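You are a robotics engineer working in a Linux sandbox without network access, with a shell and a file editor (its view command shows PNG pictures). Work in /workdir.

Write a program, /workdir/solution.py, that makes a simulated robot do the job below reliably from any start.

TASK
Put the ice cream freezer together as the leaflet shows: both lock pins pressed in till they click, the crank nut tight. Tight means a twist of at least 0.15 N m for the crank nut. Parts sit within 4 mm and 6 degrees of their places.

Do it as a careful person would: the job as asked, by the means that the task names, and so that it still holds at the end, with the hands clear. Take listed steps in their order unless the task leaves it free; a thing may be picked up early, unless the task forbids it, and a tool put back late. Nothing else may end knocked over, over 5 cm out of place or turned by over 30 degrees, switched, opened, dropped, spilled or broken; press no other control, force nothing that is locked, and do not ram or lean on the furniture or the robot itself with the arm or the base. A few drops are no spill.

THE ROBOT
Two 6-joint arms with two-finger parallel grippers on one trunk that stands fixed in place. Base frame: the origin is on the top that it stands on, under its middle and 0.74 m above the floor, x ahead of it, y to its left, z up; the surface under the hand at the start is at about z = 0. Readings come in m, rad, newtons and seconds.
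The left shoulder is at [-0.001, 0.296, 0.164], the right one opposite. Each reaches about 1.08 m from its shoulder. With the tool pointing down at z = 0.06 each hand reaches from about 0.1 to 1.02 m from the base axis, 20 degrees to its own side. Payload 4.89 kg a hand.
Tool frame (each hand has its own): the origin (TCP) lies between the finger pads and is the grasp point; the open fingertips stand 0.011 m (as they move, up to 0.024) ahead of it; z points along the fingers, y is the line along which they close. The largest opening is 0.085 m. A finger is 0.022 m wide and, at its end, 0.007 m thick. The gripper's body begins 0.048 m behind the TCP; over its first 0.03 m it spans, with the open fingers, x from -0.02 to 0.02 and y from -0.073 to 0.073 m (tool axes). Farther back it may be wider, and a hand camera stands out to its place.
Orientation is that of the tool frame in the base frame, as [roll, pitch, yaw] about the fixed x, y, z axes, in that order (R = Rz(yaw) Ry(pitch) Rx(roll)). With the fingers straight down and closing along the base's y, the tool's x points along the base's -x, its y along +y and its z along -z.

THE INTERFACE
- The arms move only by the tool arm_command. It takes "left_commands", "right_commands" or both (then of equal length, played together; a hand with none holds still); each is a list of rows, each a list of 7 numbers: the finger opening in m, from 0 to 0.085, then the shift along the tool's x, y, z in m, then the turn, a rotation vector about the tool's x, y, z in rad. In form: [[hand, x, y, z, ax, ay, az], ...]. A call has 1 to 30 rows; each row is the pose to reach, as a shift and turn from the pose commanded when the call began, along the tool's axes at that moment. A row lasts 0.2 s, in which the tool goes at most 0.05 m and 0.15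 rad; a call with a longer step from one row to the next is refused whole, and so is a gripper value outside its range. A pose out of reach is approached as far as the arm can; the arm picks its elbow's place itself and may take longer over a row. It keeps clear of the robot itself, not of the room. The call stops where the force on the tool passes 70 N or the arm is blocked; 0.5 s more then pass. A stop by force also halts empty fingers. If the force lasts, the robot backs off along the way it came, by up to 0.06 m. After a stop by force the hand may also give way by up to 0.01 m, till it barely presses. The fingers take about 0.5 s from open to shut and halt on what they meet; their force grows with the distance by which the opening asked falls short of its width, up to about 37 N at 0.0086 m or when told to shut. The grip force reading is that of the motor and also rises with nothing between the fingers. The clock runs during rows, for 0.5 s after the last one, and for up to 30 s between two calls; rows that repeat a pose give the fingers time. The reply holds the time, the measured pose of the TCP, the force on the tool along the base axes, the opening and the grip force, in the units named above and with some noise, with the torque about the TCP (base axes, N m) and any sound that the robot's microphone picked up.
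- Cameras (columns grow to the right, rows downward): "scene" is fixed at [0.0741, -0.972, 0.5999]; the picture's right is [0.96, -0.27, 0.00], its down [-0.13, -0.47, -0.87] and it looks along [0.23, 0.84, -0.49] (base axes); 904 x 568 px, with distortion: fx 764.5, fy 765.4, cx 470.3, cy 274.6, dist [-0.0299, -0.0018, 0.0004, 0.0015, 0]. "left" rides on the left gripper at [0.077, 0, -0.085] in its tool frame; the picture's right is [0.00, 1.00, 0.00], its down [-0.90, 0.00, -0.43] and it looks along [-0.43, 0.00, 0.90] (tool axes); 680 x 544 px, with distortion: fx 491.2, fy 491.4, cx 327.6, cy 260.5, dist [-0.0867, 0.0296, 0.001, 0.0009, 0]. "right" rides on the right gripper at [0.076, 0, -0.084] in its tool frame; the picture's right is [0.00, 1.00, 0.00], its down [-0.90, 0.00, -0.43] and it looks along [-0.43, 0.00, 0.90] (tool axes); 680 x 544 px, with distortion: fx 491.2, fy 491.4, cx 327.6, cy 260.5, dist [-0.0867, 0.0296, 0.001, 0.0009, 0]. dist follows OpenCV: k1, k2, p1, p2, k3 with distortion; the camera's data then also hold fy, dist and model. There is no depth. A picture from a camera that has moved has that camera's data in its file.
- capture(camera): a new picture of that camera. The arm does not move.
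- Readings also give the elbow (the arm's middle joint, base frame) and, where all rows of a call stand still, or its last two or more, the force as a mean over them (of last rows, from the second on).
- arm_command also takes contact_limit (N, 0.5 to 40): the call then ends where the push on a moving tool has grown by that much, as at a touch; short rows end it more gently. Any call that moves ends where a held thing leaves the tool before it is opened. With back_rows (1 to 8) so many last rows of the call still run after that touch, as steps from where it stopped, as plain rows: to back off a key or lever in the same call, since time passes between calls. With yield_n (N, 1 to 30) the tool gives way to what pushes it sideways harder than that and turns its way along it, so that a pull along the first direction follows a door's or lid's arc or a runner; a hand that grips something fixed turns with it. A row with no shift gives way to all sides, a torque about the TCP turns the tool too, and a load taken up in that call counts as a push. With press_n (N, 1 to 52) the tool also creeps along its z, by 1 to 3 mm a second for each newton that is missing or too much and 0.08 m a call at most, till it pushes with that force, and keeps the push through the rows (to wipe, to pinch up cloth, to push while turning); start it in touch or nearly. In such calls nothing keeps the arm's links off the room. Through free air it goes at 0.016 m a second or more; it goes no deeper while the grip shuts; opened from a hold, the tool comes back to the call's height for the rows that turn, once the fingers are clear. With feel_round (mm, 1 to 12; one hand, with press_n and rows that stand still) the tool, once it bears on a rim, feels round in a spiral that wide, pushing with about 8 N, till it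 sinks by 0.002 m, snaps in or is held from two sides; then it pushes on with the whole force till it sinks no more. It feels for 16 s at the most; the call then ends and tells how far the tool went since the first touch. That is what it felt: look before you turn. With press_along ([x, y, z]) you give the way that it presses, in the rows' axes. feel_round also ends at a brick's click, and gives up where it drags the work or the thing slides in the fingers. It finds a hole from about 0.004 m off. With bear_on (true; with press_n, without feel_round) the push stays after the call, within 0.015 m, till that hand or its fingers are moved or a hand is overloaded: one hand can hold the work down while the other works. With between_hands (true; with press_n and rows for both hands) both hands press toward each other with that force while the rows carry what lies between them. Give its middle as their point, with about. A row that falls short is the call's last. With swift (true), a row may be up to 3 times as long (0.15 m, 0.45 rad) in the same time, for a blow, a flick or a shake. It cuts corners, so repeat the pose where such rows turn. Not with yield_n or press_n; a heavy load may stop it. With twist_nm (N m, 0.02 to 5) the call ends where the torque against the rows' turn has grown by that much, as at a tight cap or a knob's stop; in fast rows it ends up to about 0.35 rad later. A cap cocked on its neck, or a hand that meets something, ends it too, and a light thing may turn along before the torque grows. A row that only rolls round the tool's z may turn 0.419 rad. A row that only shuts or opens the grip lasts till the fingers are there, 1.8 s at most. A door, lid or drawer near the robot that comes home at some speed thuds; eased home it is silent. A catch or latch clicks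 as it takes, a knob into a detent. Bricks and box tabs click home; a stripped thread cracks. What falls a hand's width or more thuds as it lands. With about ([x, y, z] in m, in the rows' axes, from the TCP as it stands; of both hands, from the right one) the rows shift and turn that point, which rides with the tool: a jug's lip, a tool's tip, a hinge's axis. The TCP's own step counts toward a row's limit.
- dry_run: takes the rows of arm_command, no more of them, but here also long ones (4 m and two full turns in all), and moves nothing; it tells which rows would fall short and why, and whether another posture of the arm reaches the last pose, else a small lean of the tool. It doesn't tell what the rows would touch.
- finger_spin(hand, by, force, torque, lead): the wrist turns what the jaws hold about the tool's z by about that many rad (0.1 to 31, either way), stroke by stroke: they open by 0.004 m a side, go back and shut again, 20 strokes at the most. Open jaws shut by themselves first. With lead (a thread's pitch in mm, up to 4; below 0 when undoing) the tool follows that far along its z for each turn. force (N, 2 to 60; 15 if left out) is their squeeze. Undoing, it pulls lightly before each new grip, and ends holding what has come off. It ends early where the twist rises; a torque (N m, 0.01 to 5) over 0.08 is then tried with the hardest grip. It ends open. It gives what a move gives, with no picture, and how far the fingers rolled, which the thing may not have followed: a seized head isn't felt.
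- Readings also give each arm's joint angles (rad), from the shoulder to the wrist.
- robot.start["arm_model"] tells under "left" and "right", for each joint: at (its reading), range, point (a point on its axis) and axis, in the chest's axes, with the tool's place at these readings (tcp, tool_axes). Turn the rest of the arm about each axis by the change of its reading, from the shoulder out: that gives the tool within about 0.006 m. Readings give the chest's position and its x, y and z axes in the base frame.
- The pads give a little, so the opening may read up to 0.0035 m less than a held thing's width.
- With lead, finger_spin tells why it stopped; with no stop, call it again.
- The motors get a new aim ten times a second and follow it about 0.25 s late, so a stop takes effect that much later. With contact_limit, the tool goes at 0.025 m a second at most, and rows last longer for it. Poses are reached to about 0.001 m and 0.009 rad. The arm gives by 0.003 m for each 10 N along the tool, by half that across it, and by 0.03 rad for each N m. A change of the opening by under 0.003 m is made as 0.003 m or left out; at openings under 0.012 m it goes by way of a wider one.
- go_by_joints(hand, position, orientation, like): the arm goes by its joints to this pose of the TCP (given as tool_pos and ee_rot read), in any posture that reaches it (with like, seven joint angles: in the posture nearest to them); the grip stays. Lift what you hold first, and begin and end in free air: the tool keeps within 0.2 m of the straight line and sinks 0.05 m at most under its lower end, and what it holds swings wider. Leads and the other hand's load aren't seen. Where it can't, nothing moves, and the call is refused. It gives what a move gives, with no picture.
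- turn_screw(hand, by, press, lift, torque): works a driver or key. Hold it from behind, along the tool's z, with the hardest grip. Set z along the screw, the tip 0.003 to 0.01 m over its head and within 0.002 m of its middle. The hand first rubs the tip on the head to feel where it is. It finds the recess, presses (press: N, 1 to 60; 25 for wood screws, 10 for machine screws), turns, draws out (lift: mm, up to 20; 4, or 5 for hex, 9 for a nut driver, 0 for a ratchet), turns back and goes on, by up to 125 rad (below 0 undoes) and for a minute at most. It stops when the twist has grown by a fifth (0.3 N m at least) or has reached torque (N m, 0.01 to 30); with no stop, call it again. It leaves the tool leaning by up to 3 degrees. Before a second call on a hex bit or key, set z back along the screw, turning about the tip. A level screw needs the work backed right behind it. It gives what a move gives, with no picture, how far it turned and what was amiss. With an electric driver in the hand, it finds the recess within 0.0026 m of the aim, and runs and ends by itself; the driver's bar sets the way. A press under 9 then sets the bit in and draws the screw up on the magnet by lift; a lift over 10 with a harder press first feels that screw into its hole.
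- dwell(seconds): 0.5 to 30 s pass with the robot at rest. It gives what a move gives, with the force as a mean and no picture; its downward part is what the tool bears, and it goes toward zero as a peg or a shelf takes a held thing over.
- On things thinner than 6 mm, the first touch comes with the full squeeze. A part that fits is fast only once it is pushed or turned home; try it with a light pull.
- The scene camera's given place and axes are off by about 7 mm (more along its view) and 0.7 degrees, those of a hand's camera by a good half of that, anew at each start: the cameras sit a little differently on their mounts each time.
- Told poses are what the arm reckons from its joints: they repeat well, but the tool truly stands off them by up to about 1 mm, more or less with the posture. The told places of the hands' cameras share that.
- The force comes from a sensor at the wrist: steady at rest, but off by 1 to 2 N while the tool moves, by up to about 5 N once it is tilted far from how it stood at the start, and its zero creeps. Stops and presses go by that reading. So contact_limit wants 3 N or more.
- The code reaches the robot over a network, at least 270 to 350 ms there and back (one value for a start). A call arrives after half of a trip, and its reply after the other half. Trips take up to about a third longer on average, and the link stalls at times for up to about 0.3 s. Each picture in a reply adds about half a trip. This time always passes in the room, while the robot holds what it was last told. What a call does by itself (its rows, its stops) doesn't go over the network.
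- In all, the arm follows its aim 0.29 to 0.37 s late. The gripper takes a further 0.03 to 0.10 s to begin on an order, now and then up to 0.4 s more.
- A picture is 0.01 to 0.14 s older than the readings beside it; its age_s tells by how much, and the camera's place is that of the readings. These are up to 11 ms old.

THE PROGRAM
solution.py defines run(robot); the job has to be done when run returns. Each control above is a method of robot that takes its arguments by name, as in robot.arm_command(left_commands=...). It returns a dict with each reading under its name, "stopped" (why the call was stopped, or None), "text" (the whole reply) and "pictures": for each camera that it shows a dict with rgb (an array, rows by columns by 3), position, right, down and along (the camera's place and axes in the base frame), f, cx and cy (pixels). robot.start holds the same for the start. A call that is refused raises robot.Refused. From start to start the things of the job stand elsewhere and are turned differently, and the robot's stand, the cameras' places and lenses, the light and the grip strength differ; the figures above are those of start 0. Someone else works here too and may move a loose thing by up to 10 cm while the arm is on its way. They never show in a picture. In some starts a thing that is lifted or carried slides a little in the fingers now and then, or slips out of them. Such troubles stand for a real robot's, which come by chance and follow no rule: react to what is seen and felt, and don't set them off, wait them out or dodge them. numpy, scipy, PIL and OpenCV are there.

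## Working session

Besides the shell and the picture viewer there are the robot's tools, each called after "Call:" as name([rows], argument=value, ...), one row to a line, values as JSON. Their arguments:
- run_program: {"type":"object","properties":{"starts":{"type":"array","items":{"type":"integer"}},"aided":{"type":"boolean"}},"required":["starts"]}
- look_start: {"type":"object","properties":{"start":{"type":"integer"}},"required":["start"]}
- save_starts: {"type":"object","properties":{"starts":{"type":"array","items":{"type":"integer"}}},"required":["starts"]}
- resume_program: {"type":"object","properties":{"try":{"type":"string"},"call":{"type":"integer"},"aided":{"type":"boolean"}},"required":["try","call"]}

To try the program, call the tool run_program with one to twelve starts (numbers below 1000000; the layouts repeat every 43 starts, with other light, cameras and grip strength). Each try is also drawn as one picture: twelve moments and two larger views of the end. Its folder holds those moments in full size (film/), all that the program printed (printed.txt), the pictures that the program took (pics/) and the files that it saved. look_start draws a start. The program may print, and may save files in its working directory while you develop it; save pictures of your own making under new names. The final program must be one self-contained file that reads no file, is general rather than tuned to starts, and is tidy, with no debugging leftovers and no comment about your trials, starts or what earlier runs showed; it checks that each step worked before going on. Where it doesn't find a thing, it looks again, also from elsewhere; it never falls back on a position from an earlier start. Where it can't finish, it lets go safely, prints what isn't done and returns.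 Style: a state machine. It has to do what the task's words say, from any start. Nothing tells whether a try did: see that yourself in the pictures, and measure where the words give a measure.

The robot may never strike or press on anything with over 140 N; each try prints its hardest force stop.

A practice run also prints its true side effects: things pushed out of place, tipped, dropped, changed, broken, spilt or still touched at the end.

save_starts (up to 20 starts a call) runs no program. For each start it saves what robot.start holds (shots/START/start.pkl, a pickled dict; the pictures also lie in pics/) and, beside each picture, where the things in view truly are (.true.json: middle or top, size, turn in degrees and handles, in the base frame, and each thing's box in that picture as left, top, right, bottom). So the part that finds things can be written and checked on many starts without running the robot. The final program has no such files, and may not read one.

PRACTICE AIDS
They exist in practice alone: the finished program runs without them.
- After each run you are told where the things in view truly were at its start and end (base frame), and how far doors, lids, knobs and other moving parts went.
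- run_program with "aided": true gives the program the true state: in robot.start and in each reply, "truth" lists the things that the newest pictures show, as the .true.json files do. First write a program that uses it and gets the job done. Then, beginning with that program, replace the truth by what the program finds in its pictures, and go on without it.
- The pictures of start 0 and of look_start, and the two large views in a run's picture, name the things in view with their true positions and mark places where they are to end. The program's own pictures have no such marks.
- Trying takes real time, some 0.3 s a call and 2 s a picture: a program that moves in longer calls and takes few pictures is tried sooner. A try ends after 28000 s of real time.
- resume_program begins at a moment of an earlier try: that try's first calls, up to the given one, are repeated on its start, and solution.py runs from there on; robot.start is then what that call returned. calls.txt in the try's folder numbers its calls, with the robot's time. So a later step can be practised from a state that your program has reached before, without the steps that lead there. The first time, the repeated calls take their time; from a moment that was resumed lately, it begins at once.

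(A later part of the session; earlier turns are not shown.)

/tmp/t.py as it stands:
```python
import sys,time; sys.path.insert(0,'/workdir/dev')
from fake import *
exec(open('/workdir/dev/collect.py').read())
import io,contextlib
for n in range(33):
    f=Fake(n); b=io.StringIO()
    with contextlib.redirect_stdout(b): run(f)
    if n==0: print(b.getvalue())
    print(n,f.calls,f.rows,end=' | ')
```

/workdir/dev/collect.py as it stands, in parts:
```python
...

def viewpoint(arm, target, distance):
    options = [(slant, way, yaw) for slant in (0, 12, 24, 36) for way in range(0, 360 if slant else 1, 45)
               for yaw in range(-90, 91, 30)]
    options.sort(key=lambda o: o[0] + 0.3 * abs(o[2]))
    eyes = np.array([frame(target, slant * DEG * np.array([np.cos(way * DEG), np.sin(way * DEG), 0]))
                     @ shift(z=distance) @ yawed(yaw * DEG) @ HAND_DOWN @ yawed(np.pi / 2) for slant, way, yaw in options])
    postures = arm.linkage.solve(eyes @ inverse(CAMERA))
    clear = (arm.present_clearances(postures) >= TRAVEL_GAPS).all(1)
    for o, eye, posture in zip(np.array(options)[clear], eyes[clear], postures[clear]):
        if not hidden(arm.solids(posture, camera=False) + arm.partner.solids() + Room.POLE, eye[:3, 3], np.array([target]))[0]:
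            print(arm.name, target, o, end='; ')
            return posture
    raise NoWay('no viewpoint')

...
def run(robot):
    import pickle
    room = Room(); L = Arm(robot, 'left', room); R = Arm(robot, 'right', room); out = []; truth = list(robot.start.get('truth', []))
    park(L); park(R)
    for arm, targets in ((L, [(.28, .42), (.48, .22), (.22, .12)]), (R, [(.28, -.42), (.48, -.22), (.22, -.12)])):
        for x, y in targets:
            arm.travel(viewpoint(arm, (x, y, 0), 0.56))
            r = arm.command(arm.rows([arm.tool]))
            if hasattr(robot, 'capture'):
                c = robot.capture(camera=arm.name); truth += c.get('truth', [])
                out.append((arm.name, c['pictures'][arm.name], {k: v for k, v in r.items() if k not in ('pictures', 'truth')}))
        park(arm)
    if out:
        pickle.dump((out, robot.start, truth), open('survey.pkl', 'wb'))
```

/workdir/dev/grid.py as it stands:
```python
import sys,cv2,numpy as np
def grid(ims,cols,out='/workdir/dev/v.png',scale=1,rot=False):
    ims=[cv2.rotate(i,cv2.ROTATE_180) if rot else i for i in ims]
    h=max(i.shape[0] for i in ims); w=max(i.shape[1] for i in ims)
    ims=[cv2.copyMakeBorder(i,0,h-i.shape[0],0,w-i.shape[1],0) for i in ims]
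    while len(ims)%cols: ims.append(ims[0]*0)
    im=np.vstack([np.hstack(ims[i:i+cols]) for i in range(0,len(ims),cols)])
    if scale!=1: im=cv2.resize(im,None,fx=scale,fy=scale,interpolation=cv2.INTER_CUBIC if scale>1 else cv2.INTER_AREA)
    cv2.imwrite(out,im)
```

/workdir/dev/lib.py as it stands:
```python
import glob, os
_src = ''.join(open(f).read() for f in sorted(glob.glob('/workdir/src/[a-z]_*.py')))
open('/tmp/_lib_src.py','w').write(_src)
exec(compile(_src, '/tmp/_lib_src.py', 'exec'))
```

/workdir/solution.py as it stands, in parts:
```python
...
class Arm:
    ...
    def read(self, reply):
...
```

Call:
run_program(starts=[0,9,20], aided=true)

```text
start 0: the program ran to its end; ended at 46 s after 32 calls; force stops 0; side effects: none; picture: runs/023_start0/film.png
truly, at the start (base frame, m): freezer tub middle [0.4, -0.075, 0.094], turned -90.0 degrees; cream can middle [0.424, 0.154, 0.064], turned -72.0 degrees; dasher middle [0.532, 0.303, 0.104], turned -166.0 degrees; can lid middle [0.198, 0.25, 0.015], turned -161.0 degrees; freezer bridge middle [0.483, -0.391, 0.009], turned -70.0 degrees; bearing bush middle [0.454, -0.303, 0.024], turned 6.0 degrees; lock pin middle [0.229, -0.282, 0.011], turned 128.0 degrees; lock pin middle [0.219, -0.396, 0.011], turned -25.0 degrees; crank nut middle [0.241, -0.128, 0.012], turned -26.0 degrees; leaflet middle [0.677, -0.057, 0.133], turned -91.0 degrees; pin holder middle [0.375, -0.33, 0.015], turned -90.0 degrees
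truly, at the end (base frame, m): freezer tub middle [0.4, -0.075, 0.094], turned -90.0 degrees; cream can middle [0.424, 0.154, 0.064], turned -72.0 degrees; dasher middle [0.532, 0.303, 0.104], turned -166.0 degrees; can lid middle [0.198, 0.25, 0.015], turned -161.0 degrees; freezer bridge middle [0.483, -0.391, 0.009], turned -70.0 degrees; bearing bush middle [0.454, -0.303, 0.024], turned 6.0 degrees; freezer crank middle [0.18, -0.033, 0.026], turned -76.0 degrees; lock pin middle [0.229, -0.282, 0.011], turned 128.0 degrees; lock pin middle [0.219, -0.396, 0.011], turned -25.0 degrees; crank nut middle [0.241, -0.128, 0.012], turned -26.0 degrees
left (0.28, 0.42, 0) [12  0  0]; left (0.48, 0.22, 0) [0 0 0]; left (0.22, 0.12, 0) [0 0 0]; right (0.28, -0.42, 0) [0 0 0]; right (0.48, -0.22, 0) [0 0 0]; right (0.22, -0.12, 0) [0 0 0];

start 9: the program ran to its end; ended at 47 s after 32 calls; force stops 0; side effects: none; picture: runs/023_start9/film.png
truly, at the start (base frame, m): freezer tub middle [0.375, -0.129, 0.094], turned 89.0 degrees; cream can middle [0.43, 0.079, 0.064], turned 86.0 degrees; dasher middle [0.482, 0.267, 0.104], turned 174.0 degrees; can lid middle [0.244, 0.117, 0.015], turned 27.0 degrees; freezer bridge middle [0.51, -0.378, 0.009], turned -97.0 degrees; bearing bush middle [0.385, -0.566, 0.012], turned -96.0 degrees; freezer crank middle [0.192, -0.149, 0.026], turned 105.0 degrees; lock pin middle [0.191, -0.276, 0.011], turned 13.0 degrees; crank nut middle [0.156, -0.53, 0.012], turned -178.0 degrees; leaflet middle [0.67, -0.095, 0.133], turned -90.0 degrees
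truly, at the end (base frame, m): freezer tub middle [0.375, -0.129, 0.094], turned 89.0 degrees; cream can middle [0.43, 0.079, 0.064], turned 86.0 degrees; dasher middle [0.482, 0.267, 0.104], turned 174.0 degrees; can lid middle [0.244, 0.117, 0.015], turned 27.0 degrees; freezer bridge middle [0.51, -0.378, 0.009], turned -97.0 degrees; bearing bush middle [0.385, -0.566, 0.012], turned -96.0 degrees; freezer crank middle [0.192, -0.149, 0.026], turned 105.0 degrees; lock pin middle [0.298, -0.37, 0.011], turned -46.0 degrees; lock pin middle [0.191, -0.276, 0.011], turned 13.0 degrees; crank nut middle [0.156, -0.53, 0.012], turned -178.0 degrees
left (0.28, 0.42, 0) [12  0  0]; left (0.48, 0.22, 0) [0 0 0]; left (0.22, 0.12, 0) [0 0 0]; right (0.28, -0.42, 0) [0 0 0]; right (0.48, -0.22, 0) [0 0 0]; right (0.22, -0.12, 0) [0 0 0];

start 20: the program ran to its end; ended at 43 s after 32 calls; force stops 0; side effects: none; picture: runs/023_start20/film.png
truly, at the start (base frame, m): freezer tub middle [0.267, 0.03, 0.094], turned 67.0 degrees; cream can middle [0.488, 0.234, 0.064], turned -56.0 degrees; dasher middle [0.493, 0.06, 0.104], turned -99.0 degrees; can lid middle [0.221, 0.281, 0.015], turned 7.0 degrees; freezer bridge middle [0.543, -0.373, 0.009], turned 111.0 degrees; bearing bush middle [0.354, -0.326, 0.013], turned 113.0 degrees; freezer crank middle [0.226, -0.252, 0.026], turned 74.0 degrees; lock pin middle [0.438, -0.032, 0.011], turned -105.0 degrees; lock pin middle [0.284, -0.352, 0.011], turned 14.0 degrees; crank nut middle [0.229, -0.363, 0.012], turned 169.0 degrees; leaflet middle [0.683, 0.032, 0.133], turned -89.0 degrees; pin holder middle [0.379, -0.27, 0.015], turned -70.0 degrees
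truly, at the end (base frame, m): freezer tub middle [0.267, 0.03, 0.094], turned 67.0 degrees; cream can middle [0.488, 0.234, 0.064], turned -56.0 degrees; dasher middle [0.493, 0.06, 0.104], turned -99.0 degrees; can lid middle [0.221, 0.281, 0.015], turned 7.0 degrees; freezer bridge middle [0.543, -0.373, 0.009], turned 111.0 degrees; bearing bush middle [0.354, -0.326, 0.013], turned 113.0 degrees; freezer crank middle [0.226, -0.252, 0.026], turned 74.0 degrees; lock pin middle [0.438, -0.032, 0.011], turned -105.0 degrees; lock pin middle [0.284, -0.352, 0.011], turned 14.0 degrees; crank nut middle [0.229, -0.363, 0.012], turned 169.0 degrees
left (0.28, 0.42, 0) [12  0  0]; left (0.48, 0.22, 0) [0 0 0]; left (0.22, 0.12, 0) [0 0 0]; right (0.28, -0.42, 0) [0 0 0]; right (0.48, -0.22, 0) [0 0 0]; right (0.22, -0.12, 0) [0 0 0];
```

```bash
cd /workdir && python - <<'EOF'
import sys,pickle; sys.path.insert(0,'dev')
from grid import grid
out,st,tr=pickle.load(open('runs/023_start20/survey.pkl','rb'))
grid([o[1]['rgb'][...,::-1] for o in out],3,rot=True,scale=0.9)
EOF
```

```text
(no output)
```

View /workdir/dev/v.png

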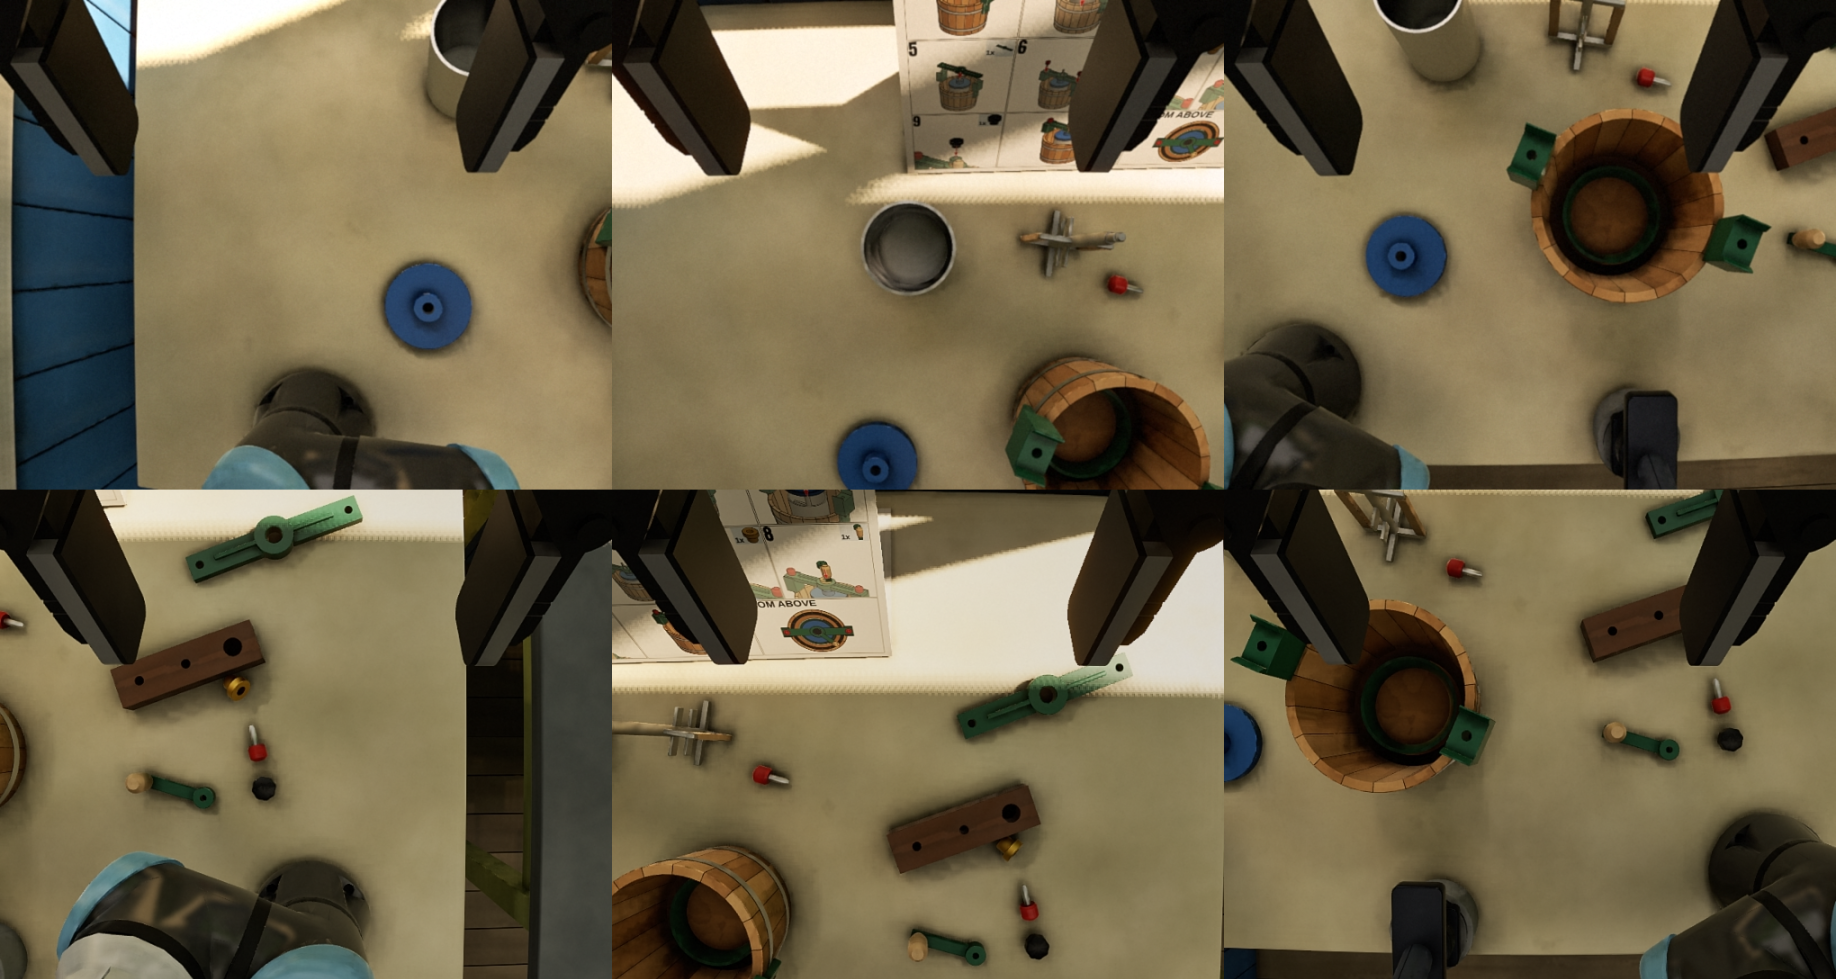

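```bash
cd /workdir && python - <<'EOF'
s=open('dev/collect.py').read()
s=s.replace("def viewpoint(arm, target, distance):","def viewpoint(arm, target, distance, turn):").replace("for yaw in range(-90, 91, 30)]","for yaw in range(-120, 121, 30)]").replace("abs(o[2]))","abs(o[2] - turn))")
s=s.replace("((L, [(.28, .42), (.48, .22), (.22, .12)]), (R, [(.28, -.42), (.48, -.22), (.22, -.12)]))","((L, [(.54, .22, 0), (.36, .38, -90), (.33, .10, -90)]), (R, [(.54, -.22, 0), (.36, -.38, 90), (.33, -.10, 90)]))").replace("for x, y in targets","for x, y, turn in targets").replace("(x, y, 0), 0.56)","(x, y, 0), 0.56, turn)")
s=s.replace("print(arm.name, target, o, end='; ')","if not hasattr(arm.robot, 'capture'): print(arm.name, target, o, end='; ')")
open('dev/collect.py','w').write(s)
EOF
python /tmp/t.py; cat src/[a-z]_*.py dev/collect.py > solution.py
```

```text
left (0.54, 0.22, 0) [  0   0 -30]; left (0.36, 0.38, 0) [  0   0 -90]; left (0.33, 0.1, 0) [  0   0 -90]; right (0.54, -0.22, 0) [0 0 0]; right (0.36, -0.38, 0) [ 0  0 90]; right (0.33, -0.1, 0) [ 0  0 90]; 
0 16 144 | 1 16 144 | 2 16 141 | 3 16 139 | 4 16 143 | 5 16 145 | 6 16 154 | 7 16 144 | 8 16 145 | 9 16 151 | 10 16 146 | 11 16 147 | 12 16 142 | 13 16 143 | 14 16 140 | 15 16 141 | 16 16 146 | 17 16 147 | 18 16 141 | 19 16 143 | 20 16 145 | 21 16 142 | 22 16 145 | 23 16 144 | 24 16 144 | 25 16 141 | 26 16 140 | 27 16 148 | 28 16 141 | 29 16 140 | 30 16 142 | 31 16 144 | 32 16 146 | 
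```

Call:
run_program(starts=[0,1,2,4,6,9,14,17,19,20,23,24], aided=true)

```text
start 0: the program ran to its end; ended at 54 s after 32 calls; force stops 0; side effects: none; picture: runs/024_start0/film.png
truly, at the start (base frame, m): freezer tub middle [0.4, -0.075, 0.094], turned -90.0 degrees; cream can middle [0.424, 0.154, 0.064], turned -72.0 degrees; dasher middle [0.532, 0.303, 0.104], turned -166.0 degrees; can lid middle [0.198, 0.25, 0.015], turned -161.0 degrees; freezer bridge middle [0.483, -0.391, 0.009], turned -70.0 degrees; bearing bush middle [0.454, -0.303, 0.024], turned 6.0 degrees; lock pin middle [0.229, -0.282, 0.011], turned 128.0 degrees; lock pin middle [0.219, -0.396, 0.011], turned -25.0 degrees; crank nut middle [0.241, -0.128, 0.012], turned -26.0 degrees; leaflet middle [0.677, -0.057, 0.133], turned -91.0 degrees; pin holder middle [0.375, -0.33, 0.015], turned -90.0 degrees
truly, at the end (base frame, m): freezer tub middle [0.4, -0.075, 0.094], turned -90.0 degrees; cream can middle [0.424, 0.154, 0.064], turned -72.0 degrees; dasher middle [0.532, 0.303, 0.104], turned -166.0 degrees; can lid middle [0.198, 0.25, 0.015], turned -161.0 degrees; freezer bridge middle [0.483, -0.391, 0.009], turned -70.0 degrees; bearing bush middle [0.454, -0.303, 0.024], turned 6.0 degrees; freezer crank middle [0.18, -0.033, 0.026], turned -76.0 degrees; lock pin middle [0.229, -0.282, 0.011], turned 128.0 degrees; lock pin middle [0.219, -0.396, 0.011], turned -25.0 degrees; crank nut middle [0.241, -0.128, 0.012], turned -26.0 degrees

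start 1: the program ran to its end; ended at 51 s after 32 calls; force stops 0; side effects: none; picture: runs/024_start1/film.png
truly, at the start (base frame, m): freezer tub middle [0.318, 0.035, 0.094], turned 179.0 degrees; cream can middle [0.447, 0.248, 0.064], turned -48.0 degrees; dasher middle [0.449, 0.474, 0.104], turned -122.0 degrees; can lid middle [0.29, 0.272, 0.015], turned -153.0 degrees; freezer bridge middle [0.457, -0.208, 0.009], turned -85.0 degrees; bearing bush middle [0.492, -0.225, 0.013], turned 114.0 degrees; freezer crank middle [0.112, -0.145, 0.026], turned -139.0 degrees; lock pin middle [0.664, -0.183, 0.011], turned -19.0 degrees; lock pin middle [0.596, -0.181, 0.011], turned -58.0 degrees; crank nut middle [0.268, -0.148, 0.012], turned 29.0 degrees; leaflet middle [0.681, 0.088, 0.133], turned -93.0 degrees; pin holder middle [0.375, -0.18, 0.015], turned -90.0 degrees
truly, at the end (base frame, m): freezer tub middle [0.318, 0.035, 0.094], turned 179.0 degrees; cream can middle [0.447, 0.248, 0.064], turned -48.0 degrees; dasher middle [0.449, 0.474, 0.104], turned -122.0 degrees; can lid middle [0.29, 0.272, 0.015], turned -153.0 degrees; freezer bridge middle [0.457, -0.208, 0.009], turned -85.0 degrees; bearing bush middle [0.492, -0.225, 0.013], turned 114.0 degrees; freezer crank middle [0.112, -0.145, 0.026], turned -139.0 degrees; lock pin middle [0.664, -0.183, 0.011], turned -19.0 degrees; lock pin middle [0.596, -0.181, 0.011], turned -58.0 degrees; crank nut middle [0.268, -0.148, 0.012], turned 29.0 degrees

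start 2: the program ran to its end; ended at 50 s after 32 calls; force stops 0; side effects: none; picture: runs/024_start2/film.png
truly, at the start (base frame, m): freezer tub middle [0.323, 0.069, 0.094], turned -92.0 degrees; cream can middle [0.106, 0.054, 0.064], turned -90.0 degrees; dasher middle [0.334, 0.421, 0.104], turned -170.0 degrees; can lid middle [0.426, 0.298, 0.015], turned -88.0 degrees; freezer bridge middle [0.45, -0.225, 0.009], turned -80.0 degrees; bearing bush middle [0.156, -0.112, 0.012], turned -82.0 degrees; freezer crank middle [0.076, -0.171, 0.026], turned -38.0 degrees; lock pin middle [0.223, -0.109, 0.011], turned -33.0 degrees; lock pin middle [0.213, -0.372, 0.011], turned 124.0 degrees; crank nut middle [0.257, -0.25, 0.012], turned -139.0 degrees; leaflet middle [0.63, 0.082, 0.133], turned -92.0 degrees; pin holder middle [0.325, -0.18, 0.015], turned -90.0 degrees
truly, at the end (base frame, m): freezer tub middle [0.323, 0.069, 0.094], turned -92.0 degrees; cream can middle [0.106, 0.054, 0.064], turned -90.0 degrees; dasher middle [0.334, 0.421, 0.104], turned -170.0 degrees; can lid middle [0.426, 0.298, 0.015], turned -88.0 degrees; freezer bridge middle [0.45, -0.225, 0.009], turned -80.0 degrees; bearing bush middle [0.156, -0.112, 0.012], turned -82.0 degrees; freezer crank middle [0.076, -0.171, 0.026], turned -38.0 degrees; lock pin middle [0.223, -0.109, 0.011], turned -33.0 degrees; lock pin middle [0.213, -0.372, 0.011], turned 124.0 degrees; crank nut middle [0.257, -0.25, 0.012], turned -139.0 degrees

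start 4: the program ran to its end; ended at 52 s after 32 calls; force stops 0; side effects: none; picture: runs/024_start4/film.png
truly, at the start (base frame, m): freezer tub middle [0.221, 0.005, 0.094], turned 178.0 degrees; cream can middle [0.502, 0.215, 0.064], turned -64.0 degrees; dasher middle [0.3, 0.391, 0.104], turned -154.0 degrees; can lid middle [0.112, 0.186, 0.015], turned -33.0 degrees; freezer bridge middle [0.508, -0.111, 0.009], turned -91.0 degrees; bearing bush middle [0.568, -0.207, 0.012], turned -16.0 degrees; freezer crank middle [0.122, -0.15, 0.026], turned 22.0 degrees; lock pin middle [0.232, -0.327, 0.011], turned -140.0 degrees; lock pin middle [0.223, -0.161, 0.011], turned 94.0 degrees; crank nut middle [0.298, -0.322, 0.012], turned -83.0 degrees; leaflet middle [0.683, 0.01, 0.133], turned -91.0 degrees; pin holder middle [0.375, -0.23, 0.015], turned -90.0 degrees
truly, at the end (base frame, m): freezer tub middle [0.221, 0.005, 0.094], turned 178.0 degrees; cream can middle [0.502, 0.215, 0.064], turned -64.0 degrees; dasher middle [0.3, 0.391, 0.104], turned -154.0 degrees; can lid middle [0.112, 0.186, 0.015], turned -33.0 degrees; freezer bridge middle [0.508, -0.111, 0.009], turned -91.0 degrees; bearing bush middle [0.568, -0.207, 0.012], turned -16.0 degrees; freezer crank middle [0.122, -0.15, 0.026], turned 22.0 degrees; lock pin middle [0.232, -0.327, 0.011], turned -140.0 degrees; lock pin middle [0.223, -0.161, 0.011], turned 94.0 degrees; crank nut middle [0.298, -0.322, 0.012], turned -83.0 degrees

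start 6: the program ran to its end; ended at 53 s after 32 calls; force stops 0; side effects: none; picture: runs/024_start6/film.png
truly, at the start (base frame, m): freezer tub middle [0.3, 0.128, 0.094], turned 169.0 degrees; cream can middle [0.49, 0.333, 0.064], turned 72.0 degrees; dasher middle [0.443, 0.488, 0.104], turned 64.0 degrees; can lid middle [0.227, 0.319, 0.015], turned -103.0 degrees; freezer bridge middle [0.137, -0.212, 0.009], turned -167.0 degrees; bearing bush middle [0.147, -0.258, 0.012], turned -36.0 degrees; freezer crank middle [0.182, -0.074, 0.026], turned 15.0 degrees; lock pin middle [0.299, -0.276, 0.011], turned 17.0 degrees; lock pin middle [0.488, 0.05, 0.011], turned 89.0 degrees; crank nut middle [0.16, -0.314, 0.012], turned 79.0 degrees; leaflet middle [0.693, 0.161, 0.133], turned -89.0 degrees; pin holder middle [0.375, -0.13, 0.015], turned -90.0 degrees
truly, at the end (base frame, m): freezer tub middle [0.3, 0.128, 0.094], turned 169.0 degrees; cream can middle [0.49, 0.333, 0.064], turned 72.0 degrees; can lid middle [0.227, 0.319, 0.015], turned -103.0 degrees; freezer bridge middle [0.137, -0.212, 0.009], turned -167.0 degrees; bearing bush middle [0.147, -0.258, 0.012], turned -36.0 degrees; freezer crank middle [0.182, -0.074, 0.026], turned 15.0 degrees; lock pin middle [0.299, -0.276, 0.011], turned 17.0 degrees; lock pin middle [0.488, 0.05, 0.011], turned 89.0 degrees

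start 9: the program ran to its end; ended at 55 s after 32 calls; force stops 0; side effects: none; picture: runs/024_start9/film.png
truly, at the start (base frame, m): freezer tub middle [0.375, -0.129, 0.094], turned 89.0 degrees; cream can middle [0.43, 0.079, 0.064], turned 86.0 degrees; dasher middle [0.482, 0.267, 0.104], turned 174.0 degrees; can lid middle [0.244, 0.117, 0.015], turned 27.0 degrees; freezer bridge middle [0.51, -0.378, 0.009], turned -97.0 degrees; bearing bush middle [0.385, -0.566, 0.012], turned -96.0 degrees; freezer crank middle [0.192, -0.149, 0.026], turned 105.0 degrees; lock pin middle [0.191, -0.276, 0.011], turned 13.0 degrees; crank nut middle [0.156, -0.53, 0.012], turned -178.0 degrees; leaflet middle [0.67, -0.095, 0.133], turned -90.0 degrees
truly, at the end (base frame, m): freezer tub middle [0.375, -0.129, 0.094], turned 89.0 degrees; cream can middle [0.43, 0.079, 0.064], turned 86.0 degrees; dasher middle [0.482, 0.267, 0.104], turned 174.0 degrees; can lid middle [0.244, 0.117, 0.015], turned 27.0 degrees; freezer bridge middle [0.51, -0.378, 0.009], turned -97.0 degrees; bearing bush middle [0.385, -0.566, 0.012], turned -96.0 degrees; freezer crank middle [0.192, -0.149, 0.026], turned 105.0 degrees; lock pin middle [0.298, -0.37, 0.011], turned -46.0 degrees; lock pin middle [0.191, -0.276, 0.011], turned 13.0 degrees; crank nut middle [0.156, -0.53, 0.012], turned -178.0 degrees

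start 14: the program ran to its end; ended at 50 s after 32 calls; force stops 0; side effects: none; picture: runs/024_start14/film.png
truly, at the start (base frame, m): freezer tub middle [0.318, 0.009, 0.094], turned -97.0 degrees; cream can middle [0.248, 0.393, 0.064], turned -100.0 degrees; dasher middle [0.258, 0.245, 0.104], turned -83.0 degrees; can lid middle [0.055, 0.15, 0.015], turned 165.0 degrees; freezer bridge middle [0.489, -0.316, 0.009], turned -127.0 degrees; freezer crank middle [0.139, -0.173, 0.026], turned 30.0 degrees; lock pin middle [0.216, -0.392, 0.011], turned 123.0 degrees; lock pin middle [0.359, -0.218, 0.011], turned -166.0 degrees; crank nut middle [0.156, -0.001, 0.012], turned 142.0 degrees; leaflet middle [0.56, 0.058, 0.133], turned -89.0 degrees; pin holder middle [0.275, -0.23, 0.015], turned -90.0 degrees
truly, at the end (base frame, m): freezer tub middle [0.318, 0.009, 0.094], turned -97.0 degrees; cream can middle [0.248, 0.393, 0.064], turned -100.0 degrees; dasher middle [0.258, 0.245, 0.104], turned -83.0 degrees; can lid middle [0.055, 0.15, 0.015], turned 165.0 degrees; freezer bridge middle [0.489, -0.316, 0.009], turned -127.0 degrees; freezer crank middle [0.139, -0.173, 0.026], turned 30.0 degrees; lock pin middle [0.216, -0.392, 0.011], turned 123.0 degrees; lock pin middle [0.359, -0.218, 0.011], turned -166.0 degrees; crank nut middle [0.156, -0.001, 0.012], turned 142.0 degrees

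start 17: the program ran to its end; ended at 54 s after 32 calls; force stops 0; side effects: none; picture: runs/024_start17/film.png
truly, at the start (base frame, m): freezer tub middle [0.222, 0.094, 0.094], turned -65.0 degrees; cream can middle [0.44, 0.208, 0.064], turned -65.0 degrees; dasher middle [0.459, 0.426, 0.104], turned 20.0 degrees; freezer bridge middle [0.447, -0.205, 0.009], turned -87.0 degrees; bearing bush middle [0.522, -0.139, 0.012], turned -129.0 degrees; freezer crank middle [0.232, -0.232, 0.026], turned 121.0 degrees; lock pin middle [0.439, -0.053, 0.011], turned -165.0 degrees; lock pin middle [0.264, -0.409, 0.011], turned 120.0 degrees; crank nut middle [0.287, -0.146, 0.012], turned 39.0 degrees; leaflet middle [0.65, 0.168, 0.133], turned -97.0 degrees
truly, at the end (base frame, m): freezer tub middle [0.222, 0.094, 0.094], turned -65.0 degrees; cream can middle [0.44, 0.208, 0.064], turned -65.0 degrees; dasher middle [0.459, 0.426, 0.104], turned 20.0 degrees; can lid middle [0.186, 0.354, 0.015], turned -16.0 degrees; freezer bridge middle [0.447, -0.205, 0.009], turned -87.0 degrees; bearing bush middle [0.522, -0.139, 0.012], turned -129.0 degrees; freezer crank middle [0.232, -0.232, 0.026], turned 121.0 degrees; lock pin middle [0.439, -0.053, 0.011], turned -165.0 degrees; lock pin middle [0.264, -0.409, 0.011], turned 120.0 degrees; crank nut middle [0.287, -0.146, 0.012], turned 39.0 degrees

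start 19: the program ran to its end; ended at 51 s after 32 calls; force stops 0; side effects: none; picture: runs/024_start19/film.png
truly, at the start (base frame, m): freezer tub middle [0.341, 0.049, 0.094], turned 136.0 degrees; cream can middle [0.498, 0.135, 0.064], turned -51.0 degrees; dasher middle [0.378, 0.211, 0.104], turned 9.0 degrees; freezer bridge middle [0.476, -0.459, 0.009], turned -98.0 degrees; bearing bush middle [0.439, -0.499, 0.013], turned 12.0 degrees; freezer crank middle [0.395, -0.182, 0.026], turned 109.0 degrees; lock pin middle [0.405, -0.074, 0.011], turned -72.0 degrees; lock pin middle [0.6, -0.467, 0.011], turned 41.0 degrees; crank nut middle [0.306, -0.285, 0.012], turned 96.0 degrees; leaflet middle [0.681, -0.145, 0.133], turned -89.0 degrees; pin holder middle [0.375, -0.43, 0.015], turned -90.0 degrees
truly, at the end (base frame, m): freezer tub middle [0.341, 0.049, 0.094], turned 136.0 degrees; cream can middle [0.498, 0.135, 0.064], turned -51.0 degrees; dasher middle [0.378, 0.211, 0.104], turned 9.0 degrees; can lid middle [0.293, 0.181, 0.015], turned 87.0 degrees; freezer bridge middle [0.476, -0.459, 0.009], turned -98.0 degrees; bearing bush middle [0.439, -0.499, 0.013], turned 12.0 degrees; freezer crank middle [0.395, -0.182, 0.026], turned 109.0 degrees; lock pin middle [0.405, -0.074, 0.011], turned -72.0 degrees; lock pin middle [0.6, -0.467, 0.011], turned 41.0 degrees; crank nut middle [0.306, -0.285, 0.012], turned 96.0 degrees

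start 20: the program ran to its end; ended at 50 s after 32 calls; force stops 0; side effects: none; picture: runs/024_start20/film.png
truly, at the start (base frame, m): freezer tub middle [0.267, 0.03, 0.094], turned 67.0 degrees; cream can middle [0.488, 0.234, 0.064], turned -56.0 degrees; dasher middle [0.493, 0.06, 0.104], turned -99.0 degrees; can lid middle [0.221, 0.281, 0.015], turned 7.0 degrees; freezer bridge middle [0.543, -0.373, 0.009], turned 111.0 degrees; bearing bush middle [0.354, -0.326, 0.013], turned 113.0 degrees; freezer crank middle [0.226, -0.252, 0.026], turned 74.0 degrees; lock pin middle [0.438, -0.032, 0.011], turned -105.0 degrees; lock pin middle [0.284, -0.352, 0.011], turned 14.0 degrees; crank nut middle [0.229, -0.363, 0.012], turned 169.0 degrees; leaflet middle [0.683, 0.032, 0.133], turned -89.0 degrees; pin holder middle [0.379, -0.27, 0.015], turned -70.0 degrees
truly, at the end (base frame, m): freezer tub middle [0.267, 0.03, 0.094], turned 67.0 degrees; cream can middle [0.488, 0.234, 0.064], turned -56.0 degrees; dasher middle [0.493, 0.06, 0.104], turned -99.0 degrees; can lid middle [0.221, 0.281, 0.015], turned 7.0 degrees; freezer bridge middle [0.543, -0.373, 0.009], turned 111.0 degrees; bearing bush middle [0.354, -0.326, 0.013], turned 113.0 degrees; freezer crank middle [0.226, -0.252, 0.026], turned 74.0 degrees; lock pin middle [0.438, -0.032, 0.011], turned -105.0 degrees; lock pin middle [0.284, -0.352, 0.011], turned 14.0 degrees; crank nut middle [0.229, -0.363, 0.012], turned 169.0 degrees

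start 23: the program ran to its end; ended at 50 s after 32 calls; force stops 0; side effects: none; picture: runs/024_start23/film.png
truly, at the start (base frame, m): freezer tub middle [0.396, 0.015, 0.094], turned -80.0 degrees; cream can middle [0.431, 0.267, 0.064], turned 40.0 degrees; dasher middle [0.585, 0.361, 0.104], turned -58.0 degrees; freezer bridge middle [0.482, -0.323, 0.009], turned -89.0 degrees; bearing bush middle [0.301, -0.194, 0.012], turned -93.0 degrees; freezer crank middle [0.372, -0.432, 0.026], turned 149.0 degrees; lock pin middle [0.418, -0.3, 0.011], turned 75.0 degrees; lock pin middle [0.607, -0.282, 0.011], turned 1.0 degrees; crank nut middle [0.251, -0.438, 0.012], turned 98.0 degrees; leaflet middle [0.668, 0.019, 0.133], turned -87.0 degrees; pin holder middle [0.375, -0.23, 0.015], turned -90.0 degrees
truly, at the end (base frame, m): freezer tub middle [0.396, 0.015, 0.094], turned -80.0 degrees; cream can middle [0.431, 0.267, 0.064], turned 40.0 degrees; dasher middle [0.585, 0.361, 0.104], turned -58.0 degrees; can lid middle [0.147, 0.229, 0.015], turned 129.0 degrees; freezer bridge middle [0.482, -0.323, 0.009], turned -89.0 degrees; bearing bush middle [0.301, -0.194, 0.012], turned -93.0 degrees; freezer crank middle [0.372, -0.432, 0.026], turned 149.0 degrees; lock pin middle [0.418, -0.3, 0.011], turned 75.0 degrees; lock pin middle [0.607, -0.282, 0.011], turned 1.0 degrees; crank nut middle [0.251, -0.438, 0.012], turned 98.0 degrees

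start 24: the program ran to its end; ended at 51 s after 32 calls; force stops 0; side effects: none; picture: runs/024_start24/film.png
truly, at the start (base frame, m): freezer tub middle [0.272, -0.073, 0.094], turned -173.0 degrees; cream can middle [0.436, 0.136, 0.064], turned -154.0 degrees; dasher middle [0.53, 0.341, 0.104], turned -18.0 degrees; can lid middle [0.186, 0.163, 0.015], turned 81.0 degrees; freezer bridge middle [0.445, -0.349, 0.009], turned -88.0 degrees; bearing bush middle [0.437, -0.33, 0.03], turned 170.0 degrees; freezer crank middle [0.281, -0.261, 0.026], turned 29.0 degrees; lock pin middle [0.22, -0.35, 0.011], turned -111.0 degrees; lock pin middle [0.096, -0.108, 0.011], turned -31.0 degrees; crank nut middle [0.514, -0.253, 0.012], turned 134.0 degrees; leaflet middle [0.665, -0.107, 0.133], turned -89.0 degrees; pin holder middle [0.375, -0.33, 0.015], turned -90.0 degrees
truly, at the end (base frame, m): freezer tub middle [0.272, -0.073, 0.094], turned -173.0 degrees; cream can middle [0.436, 0.136, 0.064], turned -154.0 degrees; dasher middle [0.53, 0.341, 0.104], turned -18.0 degrees; can lid middle [0.186, 0.163, 0.015], turned 81.0 degrees; freezer bridge middle [0.445, -0.349, 0.009], turned -88.0 degrees; bearing bush middle [0.437, -0.33, 0.03], turned 170.0 degrees; freezer crank middle [0.281, -0.261, 0.026], turned 29.0 degrees; lock pin middle [0.22, -0.35, 0.011], turned -111.0 degrees; lock pin middle [0.096, -0.108, 0.011], turned -31.0 degrees; crank nut middle [0.514, -0.253, 0.012], turned 134.0 degrees
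```

```bash
cd /workdir
python - <<'EOF'
import sys,pickle; sys.path.insert(0,'dev')
from grid import grid
out,st,tr=pickle.load(open('runs/024_start14/survey.pkl','rb'))
grid([o[1]['rgb'][...,::-1] for o in out],3,rot=True,scale=0.9)
print({(t['name'],tuple(t['centre']),t['tilt']) for t in tr if 'bush' in t['name']})
EOF
```

```text
{('bearing bush', (0.177, -0.325, 0.012), 0)}
```

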